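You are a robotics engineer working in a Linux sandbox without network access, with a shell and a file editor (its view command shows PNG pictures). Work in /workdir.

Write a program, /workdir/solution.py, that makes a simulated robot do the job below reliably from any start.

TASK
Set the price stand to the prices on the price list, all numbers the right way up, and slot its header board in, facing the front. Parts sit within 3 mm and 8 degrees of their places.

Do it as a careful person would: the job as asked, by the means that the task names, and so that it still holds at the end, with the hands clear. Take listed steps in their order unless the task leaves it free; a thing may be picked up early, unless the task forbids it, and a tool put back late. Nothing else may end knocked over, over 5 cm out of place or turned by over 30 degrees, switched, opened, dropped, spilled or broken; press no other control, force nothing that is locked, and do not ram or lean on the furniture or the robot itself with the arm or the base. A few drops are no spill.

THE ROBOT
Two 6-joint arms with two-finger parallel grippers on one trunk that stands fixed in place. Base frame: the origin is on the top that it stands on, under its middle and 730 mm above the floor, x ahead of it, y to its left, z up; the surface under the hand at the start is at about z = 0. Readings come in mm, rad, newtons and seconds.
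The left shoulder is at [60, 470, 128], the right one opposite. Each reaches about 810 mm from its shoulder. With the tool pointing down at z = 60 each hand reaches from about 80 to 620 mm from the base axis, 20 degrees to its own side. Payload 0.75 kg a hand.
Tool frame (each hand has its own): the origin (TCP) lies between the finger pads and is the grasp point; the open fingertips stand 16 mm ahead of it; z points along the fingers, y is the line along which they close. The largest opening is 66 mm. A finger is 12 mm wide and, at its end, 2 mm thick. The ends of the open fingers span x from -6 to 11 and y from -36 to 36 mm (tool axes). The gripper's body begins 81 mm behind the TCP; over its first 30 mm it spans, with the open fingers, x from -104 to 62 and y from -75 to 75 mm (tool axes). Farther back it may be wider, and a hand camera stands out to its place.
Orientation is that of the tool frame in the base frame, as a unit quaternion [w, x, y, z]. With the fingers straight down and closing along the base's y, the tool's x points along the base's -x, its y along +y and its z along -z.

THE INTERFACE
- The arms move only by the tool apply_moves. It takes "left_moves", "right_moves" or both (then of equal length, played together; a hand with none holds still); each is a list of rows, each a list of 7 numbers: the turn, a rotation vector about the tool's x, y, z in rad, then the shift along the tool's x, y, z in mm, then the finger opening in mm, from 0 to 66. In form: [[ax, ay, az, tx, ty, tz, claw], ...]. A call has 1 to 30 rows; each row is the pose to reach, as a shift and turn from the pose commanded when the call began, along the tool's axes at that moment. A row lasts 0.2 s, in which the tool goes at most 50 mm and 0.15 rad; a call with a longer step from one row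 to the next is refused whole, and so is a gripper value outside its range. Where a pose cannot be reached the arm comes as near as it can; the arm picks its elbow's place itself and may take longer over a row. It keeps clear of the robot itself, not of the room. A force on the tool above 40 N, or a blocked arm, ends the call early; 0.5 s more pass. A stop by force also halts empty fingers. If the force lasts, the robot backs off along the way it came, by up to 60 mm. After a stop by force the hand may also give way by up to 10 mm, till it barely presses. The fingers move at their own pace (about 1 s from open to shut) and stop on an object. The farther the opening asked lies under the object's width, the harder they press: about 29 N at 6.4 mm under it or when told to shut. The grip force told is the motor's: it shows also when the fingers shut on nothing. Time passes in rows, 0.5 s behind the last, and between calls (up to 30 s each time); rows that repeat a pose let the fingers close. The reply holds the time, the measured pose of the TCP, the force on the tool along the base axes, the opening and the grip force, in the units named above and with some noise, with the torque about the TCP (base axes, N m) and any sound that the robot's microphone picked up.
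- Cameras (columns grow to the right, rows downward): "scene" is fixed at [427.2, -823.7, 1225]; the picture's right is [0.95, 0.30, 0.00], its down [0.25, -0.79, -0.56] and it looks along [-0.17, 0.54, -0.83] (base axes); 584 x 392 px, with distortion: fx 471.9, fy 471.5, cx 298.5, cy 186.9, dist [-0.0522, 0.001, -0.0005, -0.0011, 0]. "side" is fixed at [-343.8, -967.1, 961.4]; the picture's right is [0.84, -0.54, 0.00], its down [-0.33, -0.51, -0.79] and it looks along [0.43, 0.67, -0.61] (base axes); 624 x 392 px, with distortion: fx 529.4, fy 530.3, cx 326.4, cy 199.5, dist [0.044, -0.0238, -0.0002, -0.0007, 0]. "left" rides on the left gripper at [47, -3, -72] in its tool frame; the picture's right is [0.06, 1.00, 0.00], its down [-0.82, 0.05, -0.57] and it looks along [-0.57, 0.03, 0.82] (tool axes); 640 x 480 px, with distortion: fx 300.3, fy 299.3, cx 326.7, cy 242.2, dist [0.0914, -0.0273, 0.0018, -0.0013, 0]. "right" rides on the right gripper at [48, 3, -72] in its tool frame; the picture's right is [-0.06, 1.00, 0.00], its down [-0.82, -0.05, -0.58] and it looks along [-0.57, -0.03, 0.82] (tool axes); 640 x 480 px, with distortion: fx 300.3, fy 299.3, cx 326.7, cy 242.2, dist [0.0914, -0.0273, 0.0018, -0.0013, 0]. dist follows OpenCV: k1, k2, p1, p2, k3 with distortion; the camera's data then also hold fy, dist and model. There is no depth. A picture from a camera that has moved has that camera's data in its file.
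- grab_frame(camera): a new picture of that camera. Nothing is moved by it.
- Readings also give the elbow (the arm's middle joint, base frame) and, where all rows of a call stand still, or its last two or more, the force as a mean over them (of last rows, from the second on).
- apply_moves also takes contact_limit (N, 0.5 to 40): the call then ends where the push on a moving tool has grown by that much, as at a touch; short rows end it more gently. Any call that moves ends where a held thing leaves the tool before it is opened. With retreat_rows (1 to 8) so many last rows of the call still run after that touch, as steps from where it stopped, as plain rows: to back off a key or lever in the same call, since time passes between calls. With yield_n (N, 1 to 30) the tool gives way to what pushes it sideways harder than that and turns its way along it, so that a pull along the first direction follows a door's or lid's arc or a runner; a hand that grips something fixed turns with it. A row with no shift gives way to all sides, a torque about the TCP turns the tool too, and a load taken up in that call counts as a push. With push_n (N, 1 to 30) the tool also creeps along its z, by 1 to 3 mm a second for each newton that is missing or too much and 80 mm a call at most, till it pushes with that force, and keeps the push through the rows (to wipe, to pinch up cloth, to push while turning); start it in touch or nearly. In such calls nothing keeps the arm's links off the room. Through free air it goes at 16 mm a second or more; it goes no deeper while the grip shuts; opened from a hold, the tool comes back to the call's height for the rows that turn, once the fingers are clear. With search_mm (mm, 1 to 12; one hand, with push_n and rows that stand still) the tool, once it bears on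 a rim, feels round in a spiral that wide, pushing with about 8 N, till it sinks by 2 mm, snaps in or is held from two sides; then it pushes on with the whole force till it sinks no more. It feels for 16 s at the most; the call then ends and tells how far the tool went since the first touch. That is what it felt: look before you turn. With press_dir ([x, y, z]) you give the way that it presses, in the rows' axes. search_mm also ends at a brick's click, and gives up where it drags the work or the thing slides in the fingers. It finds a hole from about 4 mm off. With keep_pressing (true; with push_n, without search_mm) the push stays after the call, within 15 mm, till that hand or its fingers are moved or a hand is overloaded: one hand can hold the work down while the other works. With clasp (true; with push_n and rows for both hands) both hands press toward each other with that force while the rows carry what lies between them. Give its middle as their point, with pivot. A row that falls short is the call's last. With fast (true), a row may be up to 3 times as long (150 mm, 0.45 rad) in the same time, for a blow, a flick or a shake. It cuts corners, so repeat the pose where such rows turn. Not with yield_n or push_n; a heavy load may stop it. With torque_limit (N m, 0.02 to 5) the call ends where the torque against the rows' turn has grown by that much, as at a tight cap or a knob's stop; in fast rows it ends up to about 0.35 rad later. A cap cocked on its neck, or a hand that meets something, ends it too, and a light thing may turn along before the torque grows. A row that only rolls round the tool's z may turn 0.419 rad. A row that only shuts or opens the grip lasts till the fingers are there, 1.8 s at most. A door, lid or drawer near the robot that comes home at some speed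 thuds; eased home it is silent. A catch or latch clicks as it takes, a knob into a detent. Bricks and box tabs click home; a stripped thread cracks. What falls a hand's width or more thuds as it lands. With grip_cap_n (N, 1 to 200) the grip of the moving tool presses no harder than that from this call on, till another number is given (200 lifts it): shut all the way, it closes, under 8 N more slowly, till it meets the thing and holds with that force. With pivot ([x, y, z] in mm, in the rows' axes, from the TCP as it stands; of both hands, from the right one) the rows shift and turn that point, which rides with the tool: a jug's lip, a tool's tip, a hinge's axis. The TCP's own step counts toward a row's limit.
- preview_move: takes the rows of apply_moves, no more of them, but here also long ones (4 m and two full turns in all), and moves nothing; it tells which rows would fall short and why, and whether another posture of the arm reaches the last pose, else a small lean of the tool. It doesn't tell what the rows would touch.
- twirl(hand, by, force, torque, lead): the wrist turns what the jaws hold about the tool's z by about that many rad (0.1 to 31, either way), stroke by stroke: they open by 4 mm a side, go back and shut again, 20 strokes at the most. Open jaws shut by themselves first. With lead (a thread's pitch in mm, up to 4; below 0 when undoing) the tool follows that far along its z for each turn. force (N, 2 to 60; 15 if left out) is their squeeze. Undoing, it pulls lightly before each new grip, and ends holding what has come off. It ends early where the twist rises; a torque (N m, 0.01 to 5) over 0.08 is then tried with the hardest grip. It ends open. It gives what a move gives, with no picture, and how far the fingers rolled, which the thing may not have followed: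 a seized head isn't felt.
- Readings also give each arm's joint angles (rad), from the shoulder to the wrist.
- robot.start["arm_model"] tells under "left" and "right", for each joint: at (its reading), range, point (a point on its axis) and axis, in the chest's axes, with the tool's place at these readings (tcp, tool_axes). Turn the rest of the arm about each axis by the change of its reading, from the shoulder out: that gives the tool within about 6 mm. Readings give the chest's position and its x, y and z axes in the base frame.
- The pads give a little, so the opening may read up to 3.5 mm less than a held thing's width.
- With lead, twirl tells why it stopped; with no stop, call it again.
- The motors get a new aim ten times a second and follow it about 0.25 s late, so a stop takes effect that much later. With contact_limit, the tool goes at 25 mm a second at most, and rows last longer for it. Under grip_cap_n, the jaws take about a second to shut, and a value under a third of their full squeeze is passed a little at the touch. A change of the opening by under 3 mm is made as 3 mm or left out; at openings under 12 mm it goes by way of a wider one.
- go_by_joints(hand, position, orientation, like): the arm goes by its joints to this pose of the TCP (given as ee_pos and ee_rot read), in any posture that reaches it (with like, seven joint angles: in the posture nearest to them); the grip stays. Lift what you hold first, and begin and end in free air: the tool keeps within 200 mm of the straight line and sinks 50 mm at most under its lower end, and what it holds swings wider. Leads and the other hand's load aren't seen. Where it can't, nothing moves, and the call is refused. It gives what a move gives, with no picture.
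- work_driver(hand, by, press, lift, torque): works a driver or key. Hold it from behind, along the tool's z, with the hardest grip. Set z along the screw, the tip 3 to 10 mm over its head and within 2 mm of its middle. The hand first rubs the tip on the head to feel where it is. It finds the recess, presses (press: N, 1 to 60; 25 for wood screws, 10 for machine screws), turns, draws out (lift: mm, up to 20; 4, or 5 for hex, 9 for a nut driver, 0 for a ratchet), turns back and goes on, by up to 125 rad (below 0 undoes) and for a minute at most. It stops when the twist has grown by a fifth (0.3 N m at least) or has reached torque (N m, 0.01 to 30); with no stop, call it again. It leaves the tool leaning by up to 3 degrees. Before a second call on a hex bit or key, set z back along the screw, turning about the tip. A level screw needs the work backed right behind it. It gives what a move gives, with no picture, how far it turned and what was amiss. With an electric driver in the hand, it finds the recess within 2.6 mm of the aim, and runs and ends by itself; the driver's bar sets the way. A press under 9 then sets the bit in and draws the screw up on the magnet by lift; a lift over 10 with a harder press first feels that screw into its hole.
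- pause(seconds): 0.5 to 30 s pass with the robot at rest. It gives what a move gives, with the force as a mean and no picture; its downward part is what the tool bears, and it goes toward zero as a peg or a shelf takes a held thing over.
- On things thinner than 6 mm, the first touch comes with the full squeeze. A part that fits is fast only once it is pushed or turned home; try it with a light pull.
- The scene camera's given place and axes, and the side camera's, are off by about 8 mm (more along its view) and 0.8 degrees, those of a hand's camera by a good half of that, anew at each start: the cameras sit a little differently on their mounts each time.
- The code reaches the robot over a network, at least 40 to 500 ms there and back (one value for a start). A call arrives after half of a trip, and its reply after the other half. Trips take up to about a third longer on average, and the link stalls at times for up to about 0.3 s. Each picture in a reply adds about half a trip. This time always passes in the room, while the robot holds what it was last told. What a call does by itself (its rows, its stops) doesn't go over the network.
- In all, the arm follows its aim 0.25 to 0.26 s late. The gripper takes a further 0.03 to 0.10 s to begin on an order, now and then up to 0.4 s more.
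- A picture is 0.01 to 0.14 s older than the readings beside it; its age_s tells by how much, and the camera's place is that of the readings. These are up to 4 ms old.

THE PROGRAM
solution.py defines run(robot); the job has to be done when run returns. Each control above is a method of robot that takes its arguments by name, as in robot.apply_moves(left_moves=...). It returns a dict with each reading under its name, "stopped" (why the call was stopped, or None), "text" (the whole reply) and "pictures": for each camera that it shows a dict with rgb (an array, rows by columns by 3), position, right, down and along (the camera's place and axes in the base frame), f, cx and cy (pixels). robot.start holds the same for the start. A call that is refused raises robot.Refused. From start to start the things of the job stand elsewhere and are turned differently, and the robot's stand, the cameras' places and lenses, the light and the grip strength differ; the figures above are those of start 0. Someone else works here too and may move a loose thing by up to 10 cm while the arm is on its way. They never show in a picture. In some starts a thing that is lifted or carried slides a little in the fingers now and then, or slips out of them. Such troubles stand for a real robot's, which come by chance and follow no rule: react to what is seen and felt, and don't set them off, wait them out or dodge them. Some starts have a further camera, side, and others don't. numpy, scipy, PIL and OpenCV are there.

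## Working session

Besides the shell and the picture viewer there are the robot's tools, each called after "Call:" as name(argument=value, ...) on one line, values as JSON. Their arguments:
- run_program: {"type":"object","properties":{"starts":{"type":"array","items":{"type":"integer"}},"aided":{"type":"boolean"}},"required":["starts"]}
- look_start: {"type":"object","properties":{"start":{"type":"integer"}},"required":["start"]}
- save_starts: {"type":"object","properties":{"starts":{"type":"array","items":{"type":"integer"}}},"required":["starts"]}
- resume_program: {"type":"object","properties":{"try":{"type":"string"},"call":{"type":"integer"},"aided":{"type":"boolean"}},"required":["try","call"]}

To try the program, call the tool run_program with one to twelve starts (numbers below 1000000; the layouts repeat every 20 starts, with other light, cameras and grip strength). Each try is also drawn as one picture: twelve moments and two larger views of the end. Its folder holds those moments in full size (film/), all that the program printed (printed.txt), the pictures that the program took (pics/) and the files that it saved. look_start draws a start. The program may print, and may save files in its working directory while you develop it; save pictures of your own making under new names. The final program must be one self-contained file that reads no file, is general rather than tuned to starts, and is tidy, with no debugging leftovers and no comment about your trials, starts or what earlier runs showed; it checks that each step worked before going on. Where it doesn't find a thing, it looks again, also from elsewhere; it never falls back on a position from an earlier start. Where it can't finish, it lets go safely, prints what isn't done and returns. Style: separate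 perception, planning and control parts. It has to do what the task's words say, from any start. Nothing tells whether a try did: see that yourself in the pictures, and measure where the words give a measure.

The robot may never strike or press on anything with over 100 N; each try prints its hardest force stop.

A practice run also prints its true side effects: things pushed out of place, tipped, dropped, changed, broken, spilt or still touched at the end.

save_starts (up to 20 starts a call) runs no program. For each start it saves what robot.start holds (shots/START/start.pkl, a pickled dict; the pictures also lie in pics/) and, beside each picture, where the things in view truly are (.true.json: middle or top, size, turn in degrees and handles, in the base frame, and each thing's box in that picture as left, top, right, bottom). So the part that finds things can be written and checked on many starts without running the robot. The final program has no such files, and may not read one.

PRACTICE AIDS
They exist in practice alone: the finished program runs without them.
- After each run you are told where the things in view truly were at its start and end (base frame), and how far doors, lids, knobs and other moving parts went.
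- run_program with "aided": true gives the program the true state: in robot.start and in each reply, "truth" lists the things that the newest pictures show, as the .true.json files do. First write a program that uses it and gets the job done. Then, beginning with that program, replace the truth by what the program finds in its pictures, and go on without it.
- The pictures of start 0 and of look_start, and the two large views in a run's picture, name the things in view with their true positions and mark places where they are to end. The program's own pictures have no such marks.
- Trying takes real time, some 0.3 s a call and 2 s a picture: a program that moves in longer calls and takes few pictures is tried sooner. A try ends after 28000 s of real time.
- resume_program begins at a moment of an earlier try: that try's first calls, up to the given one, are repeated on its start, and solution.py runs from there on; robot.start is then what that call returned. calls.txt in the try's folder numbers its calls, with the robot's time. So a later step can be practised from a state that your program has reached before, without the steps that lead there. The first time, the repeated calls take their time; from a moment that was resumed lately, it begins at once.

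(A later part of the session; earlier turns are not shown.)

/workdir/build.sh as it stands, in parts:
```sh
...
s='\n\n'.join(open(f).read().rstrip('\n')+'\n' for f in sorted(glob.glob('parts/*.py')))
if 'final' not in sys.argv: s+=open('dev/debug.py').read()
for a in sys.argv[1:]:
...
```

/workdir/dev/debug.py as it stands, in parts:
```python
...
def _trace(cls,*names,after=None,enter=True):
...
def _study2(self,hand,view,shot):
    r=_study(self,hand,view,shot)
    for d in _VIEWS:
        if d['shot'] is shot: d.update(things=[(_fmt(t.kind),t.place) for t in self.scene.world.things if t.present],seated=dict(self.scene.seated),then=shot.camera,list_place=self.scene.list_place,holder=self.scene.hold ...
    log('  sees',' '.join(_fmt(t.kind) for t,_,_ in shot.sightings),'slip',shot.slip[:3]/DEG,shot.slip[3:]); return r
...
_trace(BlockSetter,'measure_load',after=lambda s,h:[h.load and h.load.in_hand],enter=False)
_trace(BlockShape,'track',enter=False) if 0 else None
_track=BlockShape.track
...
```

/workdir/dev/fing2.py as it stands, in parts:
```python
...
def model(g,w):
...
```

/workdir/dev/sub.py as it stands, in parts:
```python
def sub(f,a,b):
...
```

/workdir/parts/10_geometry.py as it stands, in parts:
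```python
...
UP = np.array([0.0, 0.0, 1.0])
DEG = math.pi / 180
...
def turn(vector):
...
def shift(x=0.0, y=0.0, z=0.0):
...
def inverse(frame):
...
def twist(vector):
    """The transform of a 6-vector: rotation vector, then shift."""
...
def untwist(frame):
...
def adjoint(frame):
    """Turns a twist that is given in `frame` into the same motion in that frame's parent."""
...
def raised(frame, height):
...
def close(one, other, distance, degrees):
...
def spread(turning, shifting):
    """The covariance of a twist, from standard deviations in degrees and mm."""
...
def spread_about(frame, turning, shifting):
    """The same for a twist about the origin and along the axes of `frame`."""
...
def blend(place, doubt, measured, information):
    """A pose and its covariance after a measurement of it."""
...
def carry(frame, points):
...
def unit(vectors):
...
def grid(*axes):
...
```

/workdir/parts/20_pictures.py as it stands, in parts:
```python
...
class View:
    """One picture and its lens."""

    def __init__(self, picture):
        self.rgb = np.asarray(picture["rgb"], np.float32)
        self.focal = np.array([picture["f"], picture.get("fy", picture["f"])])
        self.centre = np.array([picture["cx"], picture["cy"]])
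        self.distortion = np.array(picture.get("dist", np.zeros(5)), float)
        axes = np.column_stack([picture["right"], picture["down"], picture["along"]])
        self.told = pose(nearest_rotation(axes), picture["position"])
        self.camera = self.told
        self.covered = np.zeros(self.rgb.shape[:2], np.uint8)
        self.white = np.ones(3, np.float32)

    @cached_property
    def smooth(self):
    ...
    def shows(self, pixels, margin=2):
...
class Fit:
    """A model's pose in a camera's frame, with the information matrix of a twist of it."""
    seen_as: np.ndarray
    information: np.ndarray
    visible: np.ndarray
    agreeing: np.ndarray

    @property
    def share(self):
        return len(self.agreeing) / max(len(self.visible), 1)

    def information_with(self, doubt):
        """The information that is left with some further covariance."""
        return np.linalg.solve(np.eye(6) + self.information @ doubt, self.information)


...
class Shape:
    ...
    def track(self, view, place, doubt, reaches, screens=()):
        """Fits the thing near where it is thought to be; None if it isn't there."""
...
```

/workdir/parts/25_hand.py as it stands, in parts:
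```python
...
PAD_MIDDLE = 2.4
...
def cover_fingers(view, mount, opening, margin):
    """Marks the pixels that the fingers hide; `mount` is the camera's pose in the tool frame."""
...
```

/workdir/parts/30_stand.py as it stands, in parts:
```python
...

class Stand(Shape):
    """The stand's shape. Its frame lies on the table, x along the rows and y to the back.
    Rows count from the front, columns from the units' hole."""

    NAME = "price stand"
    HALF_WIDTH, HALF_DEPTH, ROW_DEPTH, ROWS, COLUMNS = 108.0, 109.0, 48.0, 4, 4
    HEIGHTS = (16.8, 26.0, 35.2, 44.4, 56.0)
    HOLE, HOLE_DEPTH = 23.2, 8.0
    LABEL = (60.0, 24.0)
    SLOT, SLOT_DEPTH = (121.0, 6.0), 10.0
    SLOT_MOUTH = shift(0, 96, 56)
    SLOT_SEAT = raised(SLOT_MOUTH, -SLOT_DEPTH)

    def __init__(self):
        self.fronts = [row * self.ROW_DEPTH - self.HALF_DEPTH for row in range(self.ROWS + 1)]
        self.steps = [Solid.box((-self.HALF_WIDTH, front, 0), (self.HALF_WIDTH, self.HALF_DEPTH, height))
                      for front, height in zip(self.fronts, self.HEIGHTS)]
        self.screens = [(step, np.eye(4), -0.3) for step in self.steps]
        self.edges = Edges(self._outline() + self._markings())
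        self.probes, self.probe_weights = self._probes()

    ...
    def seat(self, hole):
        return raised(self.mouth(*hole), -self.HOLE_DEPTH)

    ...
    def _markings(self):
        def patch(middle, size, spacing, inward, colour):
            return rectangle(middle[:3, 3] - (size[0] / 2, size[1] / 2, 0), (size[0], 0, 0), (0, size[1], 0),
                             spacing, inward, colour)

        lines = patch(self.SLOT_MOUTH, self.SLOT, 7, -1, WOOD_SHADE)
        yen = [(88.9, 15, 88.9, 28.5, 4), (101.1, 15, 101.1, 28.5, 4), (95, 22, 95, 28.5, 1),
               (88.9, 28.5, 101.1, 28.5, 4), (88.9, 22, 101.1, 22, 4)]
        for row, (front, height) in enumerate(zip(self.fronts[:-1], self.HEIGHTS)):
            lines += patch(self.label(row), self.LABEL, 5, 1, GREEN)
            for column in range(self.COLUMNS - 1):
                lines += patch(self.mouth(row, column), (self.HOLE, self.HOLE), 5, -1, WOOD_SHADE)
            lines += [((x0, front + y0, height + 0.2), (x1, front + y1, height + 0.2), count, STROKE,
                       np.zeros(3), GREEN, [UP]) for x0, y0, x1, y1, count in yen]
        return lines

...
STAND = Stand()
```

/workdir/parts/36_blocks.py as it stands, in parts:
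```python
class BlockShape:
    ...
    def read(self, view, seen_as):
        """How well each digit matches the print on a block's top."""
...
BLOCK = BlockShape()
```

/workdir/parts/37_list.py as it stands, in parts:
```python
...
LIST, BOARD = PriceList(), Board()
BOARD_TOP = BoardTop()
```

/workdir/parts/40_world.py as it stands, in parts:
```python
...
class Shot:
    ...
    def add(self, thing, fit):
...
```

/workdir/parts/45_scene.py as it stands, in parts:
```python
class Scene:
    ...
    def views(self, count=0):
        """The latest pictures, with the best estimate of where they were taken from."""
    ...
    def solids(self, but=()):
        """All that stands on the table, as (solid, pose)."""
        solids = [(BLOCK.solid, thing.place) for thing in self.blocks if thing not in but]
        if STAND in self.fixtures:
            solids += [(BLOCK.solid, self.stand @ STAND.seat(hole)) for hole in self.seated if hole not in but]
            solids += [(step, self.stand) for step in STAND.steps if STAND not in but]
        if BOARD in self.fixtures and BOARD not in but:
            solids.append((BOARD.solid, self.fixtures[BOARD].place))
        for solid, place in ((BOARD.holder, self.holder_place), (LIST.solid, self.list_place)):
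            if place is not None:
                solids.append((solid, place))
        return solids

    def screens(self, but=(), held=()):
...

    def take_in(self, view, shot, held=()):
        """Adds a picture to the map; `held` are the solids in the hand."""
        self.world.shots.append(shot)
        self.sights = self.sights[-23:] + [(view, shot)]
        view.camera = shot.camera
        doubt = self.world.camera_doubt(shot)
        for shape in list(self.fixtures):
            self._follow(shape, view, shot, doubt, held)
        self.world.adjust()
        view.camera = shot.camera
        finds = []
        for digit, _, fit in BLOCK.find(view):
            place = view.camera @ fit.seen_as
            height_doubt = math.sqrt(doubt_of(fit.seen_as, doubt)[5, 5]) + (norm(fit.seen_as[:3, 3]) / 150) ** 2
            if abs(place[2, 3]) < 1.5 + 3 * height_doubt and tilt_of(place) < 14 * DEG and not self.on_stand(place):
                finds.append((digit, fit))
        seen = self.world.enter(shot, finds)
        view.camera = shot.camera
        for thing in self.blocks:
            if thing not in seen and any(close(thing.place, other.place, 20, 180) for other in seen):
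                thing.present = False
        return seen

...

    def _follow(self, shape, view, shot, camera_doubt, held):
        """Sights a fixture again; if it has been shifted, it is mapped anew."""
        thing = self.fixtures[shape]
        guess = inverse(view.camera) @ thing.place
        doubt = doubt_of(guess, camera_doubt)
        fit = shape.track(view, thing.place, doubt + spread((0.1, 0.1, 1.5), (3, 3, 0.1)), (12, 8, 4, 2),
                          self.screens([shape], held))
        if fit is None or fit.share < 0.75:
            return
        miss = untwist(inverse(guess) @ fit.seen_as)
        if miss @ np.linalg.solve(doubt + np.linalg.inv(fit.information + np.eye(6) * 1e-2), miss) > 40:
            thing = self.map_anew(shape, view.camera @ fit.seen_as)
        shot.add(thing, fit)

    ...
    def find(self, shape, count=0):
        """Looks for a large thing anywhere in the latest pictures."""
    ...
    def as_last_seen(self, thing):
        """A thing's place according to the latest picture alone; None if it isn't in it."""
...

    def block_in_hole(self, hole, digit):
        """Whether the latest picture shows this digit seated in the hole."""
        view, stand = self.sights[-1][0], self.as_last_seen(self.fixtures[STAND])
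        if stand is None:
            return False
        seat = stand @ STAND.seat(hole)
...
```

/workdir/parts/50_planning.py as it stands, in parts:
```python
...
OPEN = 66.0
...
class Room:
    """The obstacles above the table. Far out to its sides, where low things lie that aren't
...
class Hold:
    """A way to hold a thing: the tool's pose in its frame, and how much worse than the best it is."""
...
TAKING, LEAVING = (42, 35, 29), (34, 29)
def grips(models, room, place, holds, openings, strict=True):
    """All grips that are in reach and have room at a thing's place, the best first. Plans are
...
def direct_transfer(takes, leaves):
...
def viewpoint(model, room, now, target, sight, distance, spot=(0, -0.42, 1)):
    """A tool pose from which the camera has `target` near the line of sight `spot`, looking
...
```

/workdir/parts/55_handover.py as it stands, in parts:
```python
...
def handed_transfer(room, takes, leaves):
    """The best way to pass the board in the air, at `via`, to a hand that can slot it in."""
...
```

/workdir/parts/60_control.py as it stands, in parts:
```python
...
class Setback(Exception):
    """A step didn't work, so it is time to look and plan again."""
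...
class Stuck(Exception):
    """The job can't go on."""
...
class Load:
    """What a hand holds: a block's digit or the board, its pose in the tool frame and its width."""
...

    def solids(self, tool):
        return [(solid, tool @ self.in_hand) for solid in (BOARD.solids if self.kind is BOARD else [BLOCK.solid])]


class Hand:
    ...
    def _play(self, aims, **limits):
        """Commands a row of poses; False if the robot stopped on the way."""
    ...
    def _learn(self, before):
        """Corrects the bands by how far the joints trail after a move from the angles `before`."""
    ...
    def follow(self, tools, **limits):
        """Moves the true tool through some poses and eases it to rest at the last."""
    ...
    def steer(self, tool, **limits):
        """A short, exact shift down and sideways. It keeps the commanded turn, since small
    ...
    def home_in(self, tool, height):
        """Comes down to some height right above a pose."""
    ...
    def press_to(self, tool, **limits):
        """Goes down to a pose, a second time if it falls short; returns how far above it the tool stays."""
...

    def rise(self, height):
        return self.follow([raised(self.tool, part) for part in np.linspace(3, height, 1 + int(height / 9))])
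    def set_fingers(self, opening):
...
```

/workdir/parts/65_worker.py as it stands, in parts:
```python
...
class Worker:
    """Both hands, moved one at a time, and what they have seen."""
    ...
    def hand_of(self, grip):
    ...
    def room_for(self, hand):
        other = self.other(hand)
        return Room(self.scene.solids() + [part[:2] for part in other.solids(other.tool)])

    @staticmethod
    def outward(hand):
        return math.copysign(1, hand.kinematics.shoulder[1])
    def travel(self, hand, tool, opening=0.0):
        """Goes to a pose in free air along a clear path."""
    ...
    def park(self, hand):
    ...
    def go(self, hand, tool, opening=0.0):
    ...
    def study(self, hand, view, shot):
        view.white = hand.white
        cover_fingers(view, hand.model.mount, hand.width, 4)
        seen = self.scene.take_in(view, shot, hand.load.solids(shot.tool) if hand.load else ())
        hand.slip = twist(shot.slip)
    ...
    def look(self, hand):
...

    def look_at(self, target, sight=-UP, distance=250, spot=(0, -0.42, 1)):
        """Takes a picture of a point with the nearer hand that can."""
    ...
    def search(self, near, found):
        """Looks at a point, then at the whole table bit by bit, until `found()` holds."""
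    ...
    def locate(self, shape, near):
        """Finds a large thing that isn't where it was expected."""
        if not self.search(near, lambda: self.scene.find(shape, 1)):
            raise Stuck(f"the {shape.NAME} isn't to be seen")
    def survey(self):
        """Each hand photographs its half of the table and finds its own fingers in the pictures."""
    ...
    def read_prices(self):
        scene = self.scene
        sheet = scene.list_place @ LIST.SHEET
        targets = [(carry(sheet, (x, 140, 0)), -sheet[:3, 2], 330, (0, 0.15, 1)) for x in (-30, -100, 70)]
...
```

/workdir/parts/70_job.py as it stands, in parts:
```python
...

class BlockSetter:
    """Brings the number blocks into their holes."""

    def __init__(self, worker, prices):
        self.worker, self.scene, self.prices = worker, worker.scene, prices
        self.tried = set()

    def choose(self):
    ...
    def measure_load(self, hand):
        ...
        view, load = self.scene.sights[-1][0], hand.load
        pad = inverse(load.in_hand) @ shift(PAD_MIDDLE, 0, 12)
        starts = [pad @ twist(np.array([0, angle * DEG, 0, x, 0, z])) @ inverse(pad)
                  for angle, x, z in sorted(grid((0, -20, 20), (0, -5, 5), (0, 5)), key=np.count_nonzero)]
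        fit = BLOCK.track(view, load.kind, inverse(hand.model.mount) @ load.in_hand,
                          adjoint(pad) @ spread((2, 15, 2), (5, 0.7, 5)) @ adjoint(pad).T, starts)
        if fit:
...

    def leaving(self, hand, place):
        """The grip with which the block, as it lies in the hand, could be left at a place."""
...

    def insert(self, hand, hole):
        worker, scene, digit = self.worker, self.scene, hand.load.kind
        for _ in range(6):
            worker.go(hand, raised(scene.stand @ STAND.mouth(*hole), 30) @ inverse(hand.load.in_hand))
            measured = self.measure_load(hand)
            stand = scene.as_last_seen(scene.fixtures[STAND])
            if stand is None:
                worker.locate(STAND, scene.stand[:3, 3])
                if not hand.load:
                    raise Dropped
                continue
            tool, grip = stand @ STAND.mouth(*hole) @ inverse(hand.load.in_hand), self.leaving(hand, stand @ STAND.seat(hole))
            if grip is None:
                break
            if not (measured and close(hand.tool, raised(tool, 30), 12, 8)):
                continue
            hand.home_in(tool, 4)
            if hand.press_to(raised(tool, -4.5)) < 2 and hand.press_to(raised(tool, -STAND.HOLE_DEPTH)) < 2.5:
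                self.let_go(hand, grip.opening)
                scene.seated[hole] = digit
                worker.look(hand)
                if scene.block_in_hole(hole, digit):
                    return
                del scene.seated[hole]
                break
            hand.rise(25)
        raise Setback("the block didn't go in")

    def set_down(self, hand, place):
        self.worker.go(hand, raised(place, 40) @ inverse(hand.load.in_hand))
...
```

```bash
cd /workdir && cat > parts/68_setter.py <<'E'
# ======================================================================
# The job: what blocks and board have in common
# ======================================================================

class Setter:
    """Lowers loads into their places and lets go of them."""

    OPENINGS = ()

    def __init__(self, worker):
        self.worker, self.scene = worker, worker.scene
        self.tried = set()

    def leaving(self, hand, place):
        """The grip with which the load, as it lies in the hand, could be left at a place."""
        options = grips([hand.model], Room(self.scene.solids()), place, [Hold(inverse(hand.load.in_hand), 0.0)],
                        self.OPENINGS, strict=False)
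        return options[0] if options else None

    @staticmethod
    def sink(hand, mouth, depth):
        """Lowers the load from just above a hole's mouth to its floor; False if it stays on the rim."""
        tool = mouth @ inverse(hand.load.in_hand)
        hand.steer(raised(tool, -6))
        return (hand.feel_round(tool[2, 3] - 3)
                and hand.press_to(raised(hand.tool, tool[2, 3] - depth - hand.tool[2, 3])) < 3)

    @staticmethod
    def let_go(hand, opening):
        hand.set_fingers(opening)
        hand.rise(45)
E
cat > parts/75_board.py <<'E'
# ======================================================================
# The job: slotting the header board in
# ======================================================================

class BoardSetter(Setter):
    """Brings the header board into its slot, with the free hand's camera looking on."""

    OPENINGS = PINCHING

    def watch(self, hand, place, doubt):
        """Has a free hand photograph the board's face, and returns the Fit or None."""
        worker, scene = self.worker, self.scene
        for side in [None] * (hand not in worker.parked) + [0, 35, -35, 60, -60]:
            with suppress(Setback):
                if side is not None:
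                    sight = place[:3, :3] @ turn((0, 0, side * DEG)) @ (0, 0.85, -0.53)
                    worker.face(hand, carry(place, (0, 0, 25)), sight, 250, (0, 0.05, 1))
                worker.look(hand)
                view = scene.views(1)[0]
                fit = BOARD.track(view, place, doubt + spread(1, 3), (24, 16, 10, 6, 3, 2),
                                  scene.screens([BOARD, SLOT], view.robot))
                if fit:
                    return fit
        return None

    @staticmethod
    def along_top(view, place, doubt, reaches):
        """The board's place, corrected sideways by a picture of its upper edge; None if it isn't there."""
        fit = BOARD_TOP.track(view, place, doubt + spread(0.3, 0.5), reaches,
                              [(*part, 2.0) for part in view.robot if part[0] not in BOARD.solids])
        if fit is None:
            return None
        unsure = spread_about(shift(0, 0, BOARD.HEIGHT), (10, 10, 0.1), (30, 0.1, 30))
        return blend(place, doubt, view.camera @ fit.seen_as, fit.information_with(unsure))[0]

    def measure_load(self, hand):
        """Finds how the board lies in the hand, and returns the stand's place as seen from
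        that hand; None unless both cameras see the stand."""
        scene, load = self.scene, hand.load
        place = hand.tool @ load.in_hand
        doubt = spread_about(load.pad, (0.3, 10, 0.5), (6, 0.4, 6))
        fit = self.watch(self.worker.other(hand), place, doubt)
        if fit is None:
            raise Setback("the board's face can't be seen")
        from_other = inverse(scene.views(1)[0].camera @ fit.seen_as)
        stands = [scene.stand_as_last_seen()]
        self.worker.look(hand)
        stands.append(scene.stand_as_last_seen())
        linked = all(stand is not None for stand in stands)
        seen = stands[1] @ inverse(from_other @ stands[0]) if linked else inverse(from_other)
        place, doubt = blend(hand.tool @ load.in_hand, doubt, seen,
                             fit.information_with(spread(0.3, 0.7) if linked else spread(1, 3)))
        better = self.along_top(scene.views(1)[0], place, doubt, (6, 3, 2))
        load.in_hand = inverse(hand.tool) @ (place if better is None else better)
        return stands[1] if linked else None

    def straddle(self, hand, place, grip, way):
        """Comes from the direction `way` to a hold on the board, and pinches it."""
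        self.worker.travel(hand, shift(*50 * way) @ place @ grip.hold.tool, grip.opening)
        self.worker.look(hand)
        place = self.along_top(self.scene.views(1)[0], place, spread((0.5, 0.5, 3), (4, 5, 2)), (20, 12, 6, 3, 2))
        if place is None:
            raise Setback("the board has gone")
        tool = place @ grip.hold.tool
        hand.follow([shift(*distance * way) @ tool for distance in (45, 40)])
        if hand.follow([shift(*distance * way) @ tool for distance in (30, 20, 10, 0)], contact_limit=15):
            hand.steer(tool)
        if close(hand.tool, tool, 4, 3):
            hand.set_fingers(0)
        if not 2.5 < hand.width < 6.5:
            self.withdraw(hand, grip.opening, way)
            raise Setback("the board wasn't gripped")
        in_hand = inverse(grip.hold.tool)
        in_hand[[0, 2], 3] = (inverse(hand.tool) @ place)[[0, 2], 3]
        hand.load = Load(BOARD, in_hand, hand.width)

    @staticmethod
    def withdraw(hand, opening, way):
        hand.set_fingers(opening)
        hand.follow([shift(*distance * way) @ hand.tool for distance in (4, 15, 30, 45, 55)])

    def plan(self, takes):
        room = Room(self.scene.solids([BOARD]))
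        leaves = grips(self.worker.models, room, self.scene.stand @ STAND.seat(SLOT), BOARD_HOLDS, PINCHING)
        direct = direct_transfer(takes, leaves)
        return direct if direct and direct.cost < 4 else handed_transfer(room, takes, leaves) or direct

    def take(self):
        """Draws the board out of its holder; returns the hand that is to slot it in."""
        worker, scene = self.worker, self.scene
        place = scene.fixtures[BOARD].place
        worker.look_at(carry(place, (0, 0, 35)), unit(place[:3, 1] - UP), 230)
        if scene.as_last_seen(scene.fixtures[BOARD]) is None:
            worker.locate(BOARD, place[:3, 3])
        thing = scene.fixtures[BOARD]
        plan = self.plan([grip for grip in grips(worker.models, Room(scene.solids([BOARD])), thing.place, BOARD_HOLDS, PINCHING)
                          if (thing, grip.model, grip.hold) not in self.tried])
        if plan is None:
            raise Stuck("the board or its slot is out of reach")
        hand = worker.hand_of(plan.take)
        self.tried.add((thing, hand.model, plan.take.hold))
        worker.park(worker.other(hand))
        self.straddle(hand, thing.place, plan.take, UP)
        scene.fixtures.pop(BOARD).present = False
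        hand.rise(35)
        if plan.via is not None:
            self.hand_over(hand, plan)

    def hand_over(self, hand, plan):
        worker, other = self.worker, self.worker.other(hand)
        worker.go(hand, plan.via @ inverse(hand.load.in_hand))
        with suppress(Setback):
            self.measure_load(hand)
        place = hand.tool @ hand.load.in_hand
        self.straddle(other, place, plan.leave, -(place @ plan.leave.hold.tool)[:3, 2])
        self.withdraw(hand, PINCHING[0], -hand.tool[:3, 2])
        worker.park(hand)

    def insert(self, hand):
        worker, scene = self.worker, self.scene
        worker.go(hand, raised(scene.stand @ STAND.SLOT_MOUTH, 32) @ inverse(hand.load.in_hand))
        for _ in range(12):
            stand = self.measure_load(hand)
            if stand is None:
                hand.rise(40)
                worker.locate(STAND, scene.stand[:3, 3])
                return
            mouth, seat, place = stand @ STAND.SLOT_MOUTH, stand @ STAND.seat(SLOT), hand.tool @ hand.load.in_hand
            grip = self.leaving(hand, seat)
            if grip is None or not close(place, mouth, 50, 15):
                break
            if close(place, seat, 3, 2):
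                self.let_go(hand, grip.opening)
                scene.seated[SLOT] = BOARD
                return
            if place[2, 3] > mouth[2, 3] + 15:
                hand.home_in(mouth @ inverse(hand.load.in_hand), 6)
            elif place[2, 3] > mouth[2, 3] + 1 and close(place, mouth, 12, 1):
                hand.steer(raised(mouth, 2) @ inverse(hand.load.in_hand))
                if not self.sink(hand, mouth, STAND.SLOT_DEPTH):
                    hand.rise(30)
            else:
                hand.rise(35)
        raise Setback("the board didn't go in")

    def run(self):
        for _ in range(12):
            if SLOT in self.scene.seated:
                return
            hand = next((hand for hand in self.worker.hands if hand.load), None)
            with suppress(Setback):
                if hand is None:
                    self.take()
                else:
                    self.insert(hand)
        raise Stuck("too many steps have failed")
E
cd dev && python3 - <<'E'
from sub import sub
sub('parts/30_stand.py','''class Stand(Shape):''','''SLOT = "slot"


class Stand(Shape):''')
sub('parts/30_stand.py','''    SLOT, SLOT_DEPTH = (121.0, 6.0), 10.0
    SLOT_MOUTH = shift(0, 96, 56)
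    SLOT_SEAT = raised(SLOT_MOUTH, -SLOT_DEPTH)
''','''    SLOT_SIZE, SLOT_DEPTH = (121.0, 6.0), 10.0
    SLOT_MOUTH = shift(0, 96, 56)
''')
sub('parts/30_stand.py','''        return raised(self.mouth(*hole), -self.HOLE_DEPTH)''','''        """The middle of a hole's or the slot's floor."""
        return raised(self.SLOT_MOUTH, -self.SLOT_DEPTH) if hole == SLOT else raised(self.mouth(*hole), -self.HOLE_DEPTH)''')
sub('parts/30_stand.py','self.SLOT, 7','self.SLOT_SIZE, 7')
sub('parts/20_pictures.py','''        self.white = np.ones(3, np.float32)
''','''        self.white = np.ones(3, np.float32)
        self.robot = []
''')
sub('parts/20_pictures.py','''    """One picture and its lens."""''','''    """One picture and its lens; `robot` lists the loads and arm parts that may be in the way."""''')
sub('parts/45_scene.py','''            solids += [(BLOCK.solid, self.stand @ STAND.seat(hole)) for hole in self.seated if hole not in but]''','''            solids += [((BOARD if hole == SLOT else BLOCK).solid, self.stand @ STAND.seat(hole))
                       for hole in self.seated if hole not in but]''')
sub('parts/45_scene.py','''    def take_in(self, view, shot, held=()):
        """Adds a picture to the map; `held` are the solids in the hand."""''','''    def take_in(self, view, shot):
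        """Adds a picture to the map, and returns the blocks that it shows."""''')
sub('parts/45_scene.py','self._follow(shape, view, shot, doubt, held)','self._follow(shape, view, shot, doubt)')
sub('parts/45_scene.py','def _follow(self, shape, view, shot, camera_doubt, held)','def _follow(self, shape, view, shot, camera_doubt)')
sub('parts/45_scene.py','self.screens([shape], held))','self.screens([shape], view.robot))')
sub('parts/45_scene.py','''    def block_in_hole(''','''    def stand_as_last_seen(self):
        return self.as_last_seen(self.fixtures[STAND])

    def block_in_hole(''')
sub('parts/45_scene.py','self.sights[-1][0], self.as_last_seen(self.fixtures[STAND])','self.sights[-1][0], self.stand_as_last_seen()')
sub('parts/60_control.py','''    def solids(self, tool):
        return [(solid''','''    @property
    def pad(self):
        """Where the fingers pinch it, in its own frame."""
        return inverse(self.in_hand) @ shift(PAD_MIDDLE, 0, 12)

    def solids(self, tool):
        return [(solid''')
sub('parts/60_control.py','''    def rise(self, height):''','''    def feel_round(self, height):
        """Circles while the load bears on a rim, until the tool has sunk under some height."""
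        middle = self.aim
        for radius, angle in grid((3.5, 5.5), np.arange(0, 360, 45) * DEG):
            if self.tool[2, 3] < height:
                break
            self._play([shift(radius * math.cos(angle), radius * math.sin(angle)) @ middle] * 2)
            self._learn(self.angles)
        return self.tool[2, 3] < height

    def rise(self, height):''')
sub('parts/65_worker.py','''        view.white = hand.white
        cover_fingers(view, hand.model.mount, hand.width, 4)
        seen = self.scene.take_in(view, shot, hand.load.solids(shot.tool) if hand.load else ())''','''        other = self.other(hand)
        view.white = hand.white
        view.robot = [part[:2] for part in other.solids(other.tool)] + (hand.load.solids(shot.tool) if hand.load else [])
        cover_fingers(view, hand.model.mount, hand.width, 4)
        seen = self.scene.take_in(view, shot)''')
sub('parts/65_worker.py','''    def look_at(self,''','''    def face(self, hand, *wanted):
        """Brings a free hand's camera to a viewpoint while the other hand stays where it is."""
        tool = viewpoint(hand.model, self.room_for(hand), hand.tool, *wanted)
        if tool is None:
            raise Setback("there is no such viewpoint")
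        self.travel(hand, tool, OPEN)

    def look_at(self,''')
sub('parts/65_worker.py','''        if not self.search(near, lambda: self.scene.find(shape, 1)):''','''        scene = self.scene
        if not self.search(near, lambda: scene.as_last_seen(scene.fixtures.get(shape)) is not None or scene.find(shape, 1)):''')
sub('parts/70_job.py','''class BlockSetter:
    """Brings the number blocks into their holes."""

    def __init__(self, worker, prices):
        self.worker, self.scene, self.prices = worker, worker.scene, prices
        self.tried = set()
''','''class BlockSetter(Setter):
    """Brings the number blocks into their holes."""

    OPENINGS = LEAVING

    def __init__(self, worker, prices):
        super().__init__(worker)
        self.prices = prices
''')
s=open('/workdir/parts/70_job.py').read()
a=s.index('    def leaving('); b=s.index('    def set_down(')
s=s[:a]+'''    def insert(self, hand, hole):
        worker, scene, digit = self.worker, self.scene, hand.load.kind
        for _ in range(6):
            worker.go(hand, raised(scene.stand @ STAND.mouth(*hole), 30) @ inverse(hand.load.in_hand))
            measured = self.measure_load(hand)
            stand = scene.stand_as_last_seen()
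            if stand is None:
                worker.locate(STAND, scene.stand[:3, 3])
                if not hand.load:
                    raise Dropped
                continue
            mouth, grip = stand @ STAND.mouth(*hole), self.leaving(hand, stand @ STAND.seat(hole))
            if grip is None:
                break
            if not (measured and close(hand.tool @ hand.load.in_hand, raised(mouth, 30), 12, 8)):
                continue
            hand.home_in(mouth @ inverse(hand.load.in_hand), 4)
            if self.sink(hand, mouth, STAND.HOLE_DEPTH):
                self.let_go(hand, grip.opening)
                scene.seated[hole] = digit
                worker.look(hand)
                if scene.block_in_hole(hole, digit):
                    return
                del scene.seated[hole]
                break
            hand.rise(25)
        raise Setback("the block didn't go in")

'''+s[b:]
open('/workdir/parts/70_job.py','w').write(s)
sub('parts/70_job.py','''        pad = inverse(load.in_hand) @ shift(PAD_MIDDLE, 0, 12)
        starts = [pad @ twist(np.array([0, angle * DEG, 0, x, 0, z])) @ inverse(pad)''','''        starts = [load.pad @ twist(np.array([0, angle * DEG, 0, x, 0, z])) @ inverse(load.pad)''')
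sub('parts/70_job.py','adjoint(pad) @ spread((2, 15, 2), (5, 0.7, 5)) @ adjoint(pad).T','spread_about(load.pad, (2, 15, 2), (5, 0.7, 5))')
sub('parts/90_run.py','''.run()
''','''.run()
        BoardSetter(worker).run()
''')
sub('dev/debug.py',"_trace(BlockShape,'track',enter=False) if 0 else None","""_trace(BoardSetter,'take','insert','hand_over','straddle')
_trace(BoardSetter,'plan','watch',enter=False)
_trace(Hand,'feel_round',enter=False,after=lambda s,h:[s.tool])
def _rel(s,h):
    st=s.scene.stand_as_last_seen()
    return [] if st is None else ['in_hand',h.load.in_hand,'rel',untwist(inverse(st@STAND.SLOT_MOUTH)@h.tool@h.load.in_hand)/np.repeat([DEG,1],3)]
_trace(BoardSetter,'measure_load',enter=False,after=_rel)""")
sub('dev/debug.py',"holder=self.scene.holder_place)","holder=self.scene.holder_place,robot=[(s.corners,p) for s,p in view.robot])")
E
cat > p_board.py <<'E'

def _run(robot):
    W=Worker(robot); W.survey(); BoardSetter(W).run()
    for h in W.hands: W.park(h)
E
cd .. && ./build.sh dev/p_board.py
```

```text
2351 lines
```

Call:
run_program(starts=[130,123], aided=true)

```text
start 130: the program ran to its end; ended at 554 s after 194 calls; force stops 0; side effects: price header is still touched; picture: runs/014_start130/film.png
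truly, at the start (base frame, mm): price stand middle [315.0, -9.0, 28.0], turned -7.0 degrees; number two block middle [279.0, -344.0, 16.0], turned -106.0 degrees; number seven block middle [166.0, -197.0, 16.0], turned 2.0 degrees; number zero block middle [161.0, -255.0, 16.0], turned -91.0 degrees; number three block middle [401.0, 290.0, 16.0], turned -90.0 degrees; number two block middle [153.0, 108.0, 16.0], turned 145.0 degrees; number zero block middle [147.0, -90.0, 16.0], turned -29.0 degrees; number eight block middle [376.0, 180.0, 16.0], turned -71.0 degrees; number six block middle [175.0, 172.0, 16.0], turned 28.0 degrees; number zero block middle [107.0, 229.0, 16.0], turned -6.0 degrees; number one block middle [220.0, -178.0, 16.0], turned 23.0 degrees; number zero block middle [285.0, 153.0, 16.0], turned -179.0 degrees; number eight block middle [290.0, -187.0, 16.0], turned -128.0 degrees; number zero block middle [447.0, -167.0, 16.0], turned -126.0 degrees; header board middle [436.0, -282.0, 39.0], turned -86.0 degrees; number nine block middle [345.0, -165.0, 16.0], turned -89.0 degrees
truly, at the end (base frame, mm): price stand middle [315.0, -9.0, 28.0], turned -7.0 degrees; number two block middle [279.0, -344.0, 16.0], turned -106.0 degrees; number seven block middle [166.0, -197.0, 16.0], turned 2.0 degrees; number zero block middle [161.0, -255.0, 16.0], turned -91.0 degrees; number three block middle [401.0, 290.0, 16.0], turned -90.0 degrees; number two block middle [153.0, 108.0, 16.0], turned 145.0 degrees; number zero block middle [147.0, -90.0, 16.0], turned -29.0 degrees; number eight block middle [376.0, 180.0, 16.0], turned -71.0 degrees; number six block middle [175.0, 172.0, 16.0], turned 28.0 degrees; number zero block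 middle [107.0, 229.0, 16.0], turned -6.0 degrees; number one block middle [220.0, -178.0, 16.0], turned 23.0 degrees; number zero block middle [285.0, 153.0, 16.0], turned -179.0 degrees; number eight block middle [290.0, -187.0, 16.0], turned -128.0 degrees; number zero block middle [447.0, -167.0, 16.0], turned -126.0 degrees; header board middle [327.0, 86.0, 113.0], turned -7.0 degrees; number four block middle [285.0, 225.0, 16.0], turned -2.0 degrees
Traceback (most recent call last):
  File "solution.py", line 2340, in run
    try: _run(_Robot(robot))
         ~~~~^^^^^^^^^^^^^^^
  File "solution.py", line 2349, in _run
    W=Worker(robot); W.survey(); BoardSetter(W).run()
                                 ~~~~~~~~~~~~~~~~~~^^
  File "solution.py", line 2244, in run
    raise Stuck("too many steps have failed")
<run_path>.Stuck: too many steps have failed

start 123: the program ran to its end; ended at 405 s after 171 calls; force stops 0; side effects: price header is still touched; picture: runs/014_start123/film.png
truly, at the start (base frame, mm): price stand middle [336.0, 52.0, 28.0], turned -79.0 degrees; number two block middle [176.0, -160.0, 16.0], turned -122.0 degrees; number seven block middle [402.0, -104.0, 16.0], turned -2.0 degrees; number zero block middle [231.0, -217.0, 16.0], turned -88.0 degrees; number three block middle [169.0, 281.0, 16.0], turned -46.0 degrees; number two block middle [169.0, 196.0, 16.0], turned -171.0 degrees; number zero block middle [167.0, -67.0, 16.0], turned 18.0 degrees; number eight block middle [319.0, 227.0, 16.0], turned -81.0 degrees; number six block middle [262.0, 214.0, 16.0], turned 47.0 degrees; number zero block middle [206.0, 375.0, 16.0], turned 0.0 degrees; number one block middle [327.0, -235.0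, 16.0], turned -8.0 degrees; number zero block middle [443.0, 227.0, 16.0], turned 174.0 degrees; number eight block middle [292.0, -132.0, 16.0], turned -128.0 degrees; number zero block middle [444.0, -115.0, 16.0], turned -113.0 degrees; header board middle [427.0, -226.0, 39.0], turned -98.0 degrees; number nine block middle [345.0, -115.0, 16.0], turned -89.0 degrees
truly, at the end (base frame, mm): price stand middle [336.0, 52.0, 28.0], turned -79.0 degrees; number two block middle [176.0, -160.0, 16.0], turned -122.0 degrees; number seven block middle [402.0, -104.0, 16.0], turned -2.0 degrees; number zero block middle [231.0, -217.0, 16.0], turned -88.0 degrees; number three block middle [169.0, 281.0, 16.0], turned -46.0 degrees; number two block middle [169.0, 196.0, 16.0], turned -171.0 degrees; number zero block middle [167.0, -67.0, 16.0], turned 18.0 degrees; number eight block middle [319.0, 227.0, 16.0], turned -81.0 degrees; number six block middle [262.0, 214.0, 16.0], turned 47.0 degrees; number zero block middle [206.0, 375.0, 16.0], turned 0.0 degrees; number one block middle [327.0, -235.0, 16.0], turned -8.0 degrees; number zero block middle [443.0, 227.0, 16.0], turned 174.0 degrees; number eight block middle [292.0, -132.0, 16.0], turned -128.0 degrees; number zero block middle [444.0, -115.0, 16.0], turned -113.0 degrees; header board middle [432.0, 70.0, 116.0], turned -80.0 degrees; price list middle [586.0, 49.0, 133.0], turned -92.0 degrees
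Traceback (most recent call last):
  File "solution.py", line 2340, in run
    try: _run(_Robot(robot))
         ~~~~^^^^^^^^^^^^^^^
  File "solution.py", line 2349, in _run
    W=Worker(robot); W.survey(); BoardSetter(W).run()
                                 ~~~~~~~~~~~~~~~~~~^^
  File "solution.py", line 2244, in run
    raise Stuck("too many steps have failed")
<run_path>.Stuck: too many steps have failed
```

```bash
cd /workdir && for r in 130 123; do awk '/< survey/{f=1} f' runs/014_start$r/log.txt | grep -v ' sees' | head -$([ $r = 130 ] && echo 75 || echo 40) | cut -c1-170; done
```

```text
 30   62.0 < survey = None cpu7.6
 30   62.0 > take
 30   62.0   > look_at [435.7, -283.7, 42.6] [0.7, 0.1, -0.7] 230
 31   72.5     . follow l P(285.0,400.0,210.0 yaw90.0 tilt180.0) err [-0.3, -0.7, 1.8] 0.38 F [4.0, -3.0, 5.0] w 66.00
 32   76.5     . follow r P(361.3,-294.7,168.2 yaw-120.0 tilt148.4) err [-0.7, 0.6, -0.6] 0.29 F [1.0, 0.0, 3.0] w 66.00
 33   76.5     PIC 12 right
 33   76.5   < look_at = True 
 33   76.5   < plan [G(R P(2.4,0.0,51.0 yaw180.0 tilt180.0) o30 c0.02) G(R P(-2.4,0.0,51.0 yaw-0.0 tilt180.0) o30 c0.02) G(R P(-4.3,0.0,50.4 yaw-0.0 tilt170.0) o30 c0.11)
 33   76.5   > straddle right P(436.4,-283.5,7.7 yaw-85.5 tilt0.8) G(R P(61.0,0.0,49.5 yaw180.0 tilt160.0) o30 c0.98) [0.0, 0.0, 1.0]
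 35   86.5     . follow r P(440.4,-344.4,107.1 yaw94.8 tilt159.9) err [-0.5, -0.3, -0.6] 0.38 F [-8.0, -1.0, -1.0] w 30.10
 36   86.5     PIC 13 right
 37   88.7     . follow r P(440.0,-344.4,97.1 yaw94.6 tilt159.9) err [0.6, -1.0, -0.7] 0.36 F [2.0, 0.0, 4.0] w 30.10
 38   91.5     . follow r P(440.0,-344.4,57.1 yaw94.6 tilt159.9) err [0.4, -0.7, -0.3] 0.12 F [1.0, -1.0, 4.0] w 30.10
 39   93.2     . steer r P(440.0,-344.4,57.1 yaw94.6 tilt159.9) err [0.1, -0.7, -0.3] 0.18 F [1.0, -1.0, 2.0] w 30.10
 40   95.2   < straddle = None 
 41   97.3   . follow r P(439.7,-344.7,91.5 yaw94.9 tilt160.0) err [-0.0, -0.6, -2.9] 0.45 F [1.0, -1.0, -7.0] w 3.70
 41   97.3   > hand_over right T(G(R P(61.0,0.0,49.5 yaw180.0 tilt160.0) o30 c0.98) o30 c2.64 via P(330.0,0.0,130.0 yaw-90.0 tilt0.0))
 42  102.2     . follow r P(330.0,-61.3,178.8 yaw90.0 tilt160.0) err [1.1, 0.5, -1.0] 0.56 F [-4.0, -8.0, -3.0] w 3.70
 43  108.6         . follow l P(194.2,-6.3,226.0 yaw180.0 tilt160.0) err [-0.2, 1.4, -3.1] 0.53 F [-1.0, 14.0, -6.0] w 66.00
 44  108.6         PIC 14 left
 45  111.4         . follow l P(194.2,-6.3,226.0 yaw-180.0 tilt160.0) err [-0.8, 1.8, -3.4] 0.63 F [-0.0, 12.0, -4.0] w 66.00
 46  111.4         PIC 15 left
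 47  115.0         . follow l P(209.2,63.0,226.0 yaw150.0 tilt160.0) err [-1.5, -0.5, 0.1] 0.14 F [2.0, -12.0, 4.0] w 66.00
 48  115.0         PIC 16 left
 49  118.6         . follow l P(194.2,-6.3,226.0 yaw-180.0 tilt160.0) err [-0.8, 1.3, -3.3] 0.25 F [-2.0, 16.0, -6.0] w 66.00
 50  118.6         PIC 17 left
 51  123.6         . follow l P(256.9,115.4,226.0 yaw120.0 tilt160.0) err [-0.5, -0.9, 0.7] 0.31 F [4.0, -10.0, 4.0] w 66.00
 52  123.6         PIC 18 left
 52  123.6       < watch left P(331.1,0.0,128.5 yaw-89.8 tilt0.5) [[0.0, 0.0, 0.0, 0.0, 0.0, 0.0], [0.0, 0.0, 0.0, -1.2, 0.0, 1.7], [0.0, 0.0, 0.0, 0.0, -0.0, 0.0], [0.0,
 52  123.6       !!! Setback the board's face can't be seen
 52  123.6     > straddle left P(330.4,-0.1,128.5 yaw-89.8 tilt0.5) G(L P(-59.3,0.0,50.4 yaw-0.0 tilt170.0) o30 c0.72) [-0.0, 0.2, 1.0]
 53  130.2       . follow l P(329.9,68.7,227.6 yaw-89.8 tilt169.5) err [-0.3, -0.0, -2.4] 0.49 F [-9.0, 11.0, -7.0] w 30.10
 54  130.2       PIC 19 left
 55  132.6       . follow l P(329.2,66.9,217.7 yaw-90.2 tilt169.5) err [-0.5, -0.2, 0.1] 0.20 F [9.0, -13.0, 4.0] w 30.10
 56  135.9       . follow l P(329.3,59.6,178.4 yaw-90.2 tilt169.5) err [-0.1, 0.6, -0.4] 0.23 F [-0.0, 2.0, 2.0] w 30.10
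 57  137.6       . steer l P(329.3,59.6,178.4 yaw-90.2 tilt169.5) err [-1.0, 0.2, -1.2] 0.58 F [-4.0, 7.0, -2.0] w 30.10
 58  139.6     < straddle = None 
 60  143.8     . follow r P(329.3,-78.5,229.8 yaw90.2 tilt160.4) err [-0.2, 0.1, -1.5] 0.22 F [0.0, 0.0, -6.0] w 29.80
 62  152.5     . follow r P(285.0,-400.0,210.0 yaw-90.0 tilt180.0) err [-0.5, 0.5, 0.6] 0.46 F [7.0, 3.0, 2.0] w 29.80
 62  152.5   < hand_over = None cpu3.0
 62  152.5 < take = None cpu5.4
 62  152.5 > insert left
 64  163.0   . follow l P(266.3,93.3,136.9 yaw-7.2 tilt170.1) err [0.5, -0.1, 0.0] 0.24 F [5.0, -7.0, 0.0] w 3.70
 65  168.4       . follow r P(323.3,-54.2,189.0 yaw-90.0 tilt160.0) err [1.8, -1.5, -3.4] 0.58 F [-4.0, -6.0, -1.0] w 65.70
 66  168.4       PIC 20 right
 67  172.1       . follow r P(393.7,-36.9,189.0 yaw-60.0 tilt160.0) err [0.5, -1.2, -2.3] 0.25 F [-12.0, -12.0, -6.0] w 65.70
 68  172.1       PIC 21 right
 69  177.8       . follow r P(246.3,-46.9,150.2 yaw-120.0 tilt145.0) err [-0.5, -0.0, -0.6] 0.08 F [-1.0, 2.0, 5.0] w 65.70
 70  177.8       PIC 22 right
 71  183.8       . follow r P(417.3,-28.0,177.3 yaw-30.0 tilt148.4) err [0.9, -0.9, -2.9] 0.59 F [-11.0, -9.0, -3.0] w 65.70
 72  183.8       PIC 23 right
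 73  190.3       . follow r P(221.0,-30.1,142.0 yaw-150.0 tilt137.9) err [0.1, -0.6, -1.6] 0.19 F [2.0, 1.0, 4.0] w 65.70
 74  190.3       PIC 24 right
 74  190.3     < watch right P(326.3,85.7,88.2 yaw-7.1 tilt0.1) [[0.0, 0.0, -0.0, -0.0, 0.0, -0.0], [0.0, 0.0, 0.0, -1.1, 0.0, -1.7], [-0.0, 0.0, 0.0, -0.0, 0.0, -0.0], [
 74  190.3     !!! Setback the board's face can't be seen
 74  190.3 > insert left
 75  196.7   . follow r P(285.0,-400.0,210.0 yaw-90.0 tilt180.0) err [0.8, 0.6, -0.5] 0.09 F [-6.0, 0.0, -5.0] w 65.70
 76  198.6   . follow l P(265.9,93.1,136.9 yaw-7.3 tilt170.1) err [-0.4, -0.3, -0.3] 0.19 F [5.0, -9.0, -1.0] w 3.70
 77  203.9       . follow r P(321.9,-54.6,188.4 yaw-90.0 tilt160.0) err [-0.2, -0.8, -2.0] 0.54 F [-4.0, -6.0, -1.0] w 65.70
 78  203.9       PIC 25 right
 79  207.7       . follow r P(392.3,-37.3,188.4 yaw-60.0 tilt160.0) err [0.2, -1.0, -1.4] 0.45 F [-14.0, -12.0, -6.0] w 65.70
 80  207.7       PIC 26 right
 81  213.8       . follow r P(244.9,-47.3,149.6 yaw-120.0 tilt145.0) err [1.4, -0.9, -2.0] 0.32 F [2.0, 1.0, 5.0] w 65.70
 82  213.8       PIC 27 right
 83  219.8       . follow r P(415.9,-28.4,176.7 yaw-30.0 tilt148.4) err [-0.4, -1.2, -2.1] 0.35 F [-10.0, -8.0, -3.0] w 65.70
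 84  219.8       PIC 28 right
 85  226.4       . follow r P(219.6,-30.5,141.4 yaw-150.0 tilt137.9) err [0.1, -0.4, 0.0] 0.15 F [1.0, 1.0, 4.0] w 65.70
 86  226.4       PIC 29 right
 86  226.4     < watch right P(324.7,85.3,87.6 yaw-7.2 tilt0.3) [[0.0, 0.0, -0.0, -0.0, 0.0, -0.0], [0.0, 0.0, 0.0, -1.1, 0.0, -1.7], [-0.0, 0.0, 0.0, -0.0, 0.0, -0.0], [
 86  226.4     !!! Setback the board's face can't be seen
 86  226.4 > insert left
 87  232.8   . follow r P(285.0,-400.0,210.0 yaw-90.0 tilt180.0) err [0.2, 0.5, -0.7] 0.26 F [-5.0, -1.0, -4.0] w 65.70
 88  234.8   . follow l P(265.8,93.0,136.9 yaw-7.3 tilt170.1) err [-0.4, -0.2, 0.1] 0.13 F [6.0, -11.0, 0.0] w 3.70
 89  240.1       . follow r P(321.7,-54.8,188.8 yaw-90.0 tilt160.0) err [0.5, -0.1, -2.5] 0.49 F [-7.0, -9.0, -4.0] w 65.70
 90  240.1       PIC 30 right
 30   56.1 < survey = None cpu8.5
 30   56.1 > take
 30   56.1   > look_at [426.7, -227.8, 42.6] [0.7, -0.1, -0.7] 230
 31   67.6     . follow l P(285.0,400.0,210.0 yaw90.0 tilt180.0) err [-1.1, 0.4, 1.3] 0.39 F [2.0, -2.0, 2.0] w 65.90
 32   72.6     . follow r P(355.2,-191.8,171.2 yaw-150.0 tilt148.4) err [-1.1, 0.4, -1.4] 0.39 F [-4.0, -8.0, -1.0] w 65.90
 33   72.6     PIC 12 right
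 33   72.6   < look_at = True 
 33   72.6   < plan [G(R P(2.4,0.0,51.0 yaw180.0 tilt180.0) o30 c0.02) G(R P(-2.4,0.0,51.0 yaw-0.0 tilt180.0) o30 c0.02) G(R P(-4.3,0.0,50.4 yaw-0.0 tilt170.0) o30 c0.11)
 33   72.6   > straddle right P(427.1,-228.0,7.6 yaw-98.1 tilt1.0) G(R P(37.6,0.0,48.3 yaw180.0 tilt150.0) o30 c0.98) [0.0, 0.0, 1.0]
 34   78.6     . follow r P(421.0,-265.2,105.8 yaw82.5 tilt149.9) err [-0.1, -0.4, -0.9] 0.30 F [10.0, 3.0, -2.0] w 30.10
 35   78.6     PIC 13 right
 36   80.4     . follow r P(420.5,-265.1,95.8 yaw82.6 tilt149.9) err [0.2, 0.2, -0.7] 0.30 F [1.0, 1.0, 4.0] w 30.10
 37   83.0     . follow r P(420.5,-265.1,55.8 yaw82.6 tilt149.9) err [0.2, 0.1, -0.4] 0.25 F [2.0, 1.0, 4.0] w 30.10
 38   84.6     . steer r P(420.5,-265.1,55.8 yaw82.6 tilt149.9) err [-0.5, -0.1, -1.0] 0.31 F [2.0, 1.0, 2.0] w 30.10
 39   86.4   < straddle = None 
 40   88.3   . follow r P(419.1,-265.0,89.8 yaw82.2 tilt150.0) err [-1.1, -1.5, -2.6] 0.54 F [-0.0, -0.0, -6.0] w 3.80
 40   88.3 < take = None 
 40   88.3 > insert right
 41   93.1   . follow r P(436.2,31.9,135.4 yaw100.8 tilt150.0) err [-1.3, -0.3, -4.1] 0.60 F [-14.0, -14.0, -4.0] w 3.80
 42   98.9       . follow l P(290.7,53.9,190.9 yaw180.0 tilt160.0) err [-1.2, 0.5, -1.5] 0.38 F [-3.0, 12.0, -4.0] w 65.90
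 43   98.9       PIC 14 left
 44  102.2       . follow l P(291.0,35.0,185.8 yaw-150.0 tilt148.4) err [-0.3, -0.3, -0.6] 0.37 F [5.0, -12.0, 3.0] w 65.90
 45  102.2       PIC 15 left
 46  106.4       . follow l P(301.7,124.3,190.9 yaw150.0 tilt160.0) err [-0.4, -0.9, 0.8] 0.52 F [4.0, -10.0, 1.0] w 65.90
 47  106.4       PIC 16 left
 48  110.2       . follow l P(284.2,2.9,138.1 yaw180.0 tilt137.9) err [-0.7, -0.1, -2.3] 0.48 F [-4.0, 22.0, -3.0] w 65.90
 49  110.2       PIC 17 left
 50  115.5       . follow l P(346.5,179.8,190.9 yaw120.0 tilt160.0) err [-0.1, 0.2, -0.8] 0.12 F [6.0, -7.0, 2.0] w 65.90
 51  115.5       PIC 18 left
 51  115.5     < watch left P(427.4,68.3,83.7 yaw-78.9 tilt0.6) [[0.0, 0.0, 0.0, 0.0, 0.0, 0.0], [0.0, 0.0, 0.0, -1.2, 0.0, 0.9], [0.0, 0.0, 0.0, 0.0, -0.0, 0.0], [0.0, -
 51  115.5     !!! Setback the board's face can't be seen
 51  115.5 > insert right
 52  120.1   . follow l P(285.0,400.0,210.0 yaw90.0 tilt180.0) err [-0.1, 0.8, 0.8] 0.27 F [7.0, -4.0, 3.0] w 65.90
 53  121.9   . follow r P(435.5,32.1,135.4 yaw100.8 tilt150.0) err [-0.1, -1.0, -4.3] 0.61 F [-16.0, -15.0, -6.0] w 3.80
 54  127.7       . follow l P(291.2,53.5,190.7 yaw180.0 tilt160.0) err [-0.5, 0.1, -2.4] 0.41 F [-4.0, 12.0, -4.0] w 65.90
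 55  127.7       PIC 19 left
 56  130.9       . follow l P(291.6,34.5,185.6 yaw-150.0 tilt148.4) err [-0.4, 0.0, -0.9] 0.16 F [5.0, -12.0, 2.0] w 65.90
 57  130.9       PIC 20 left
 58  135.1       . follow l P(302.3,123.9,190.7 yaw150.0 tilt160.0) err [-0.2, -0.0, -0.1] 0.27 F [5.0, -10.0, 1.0] w 65.90
 59  135.1       PIC 21 left
```

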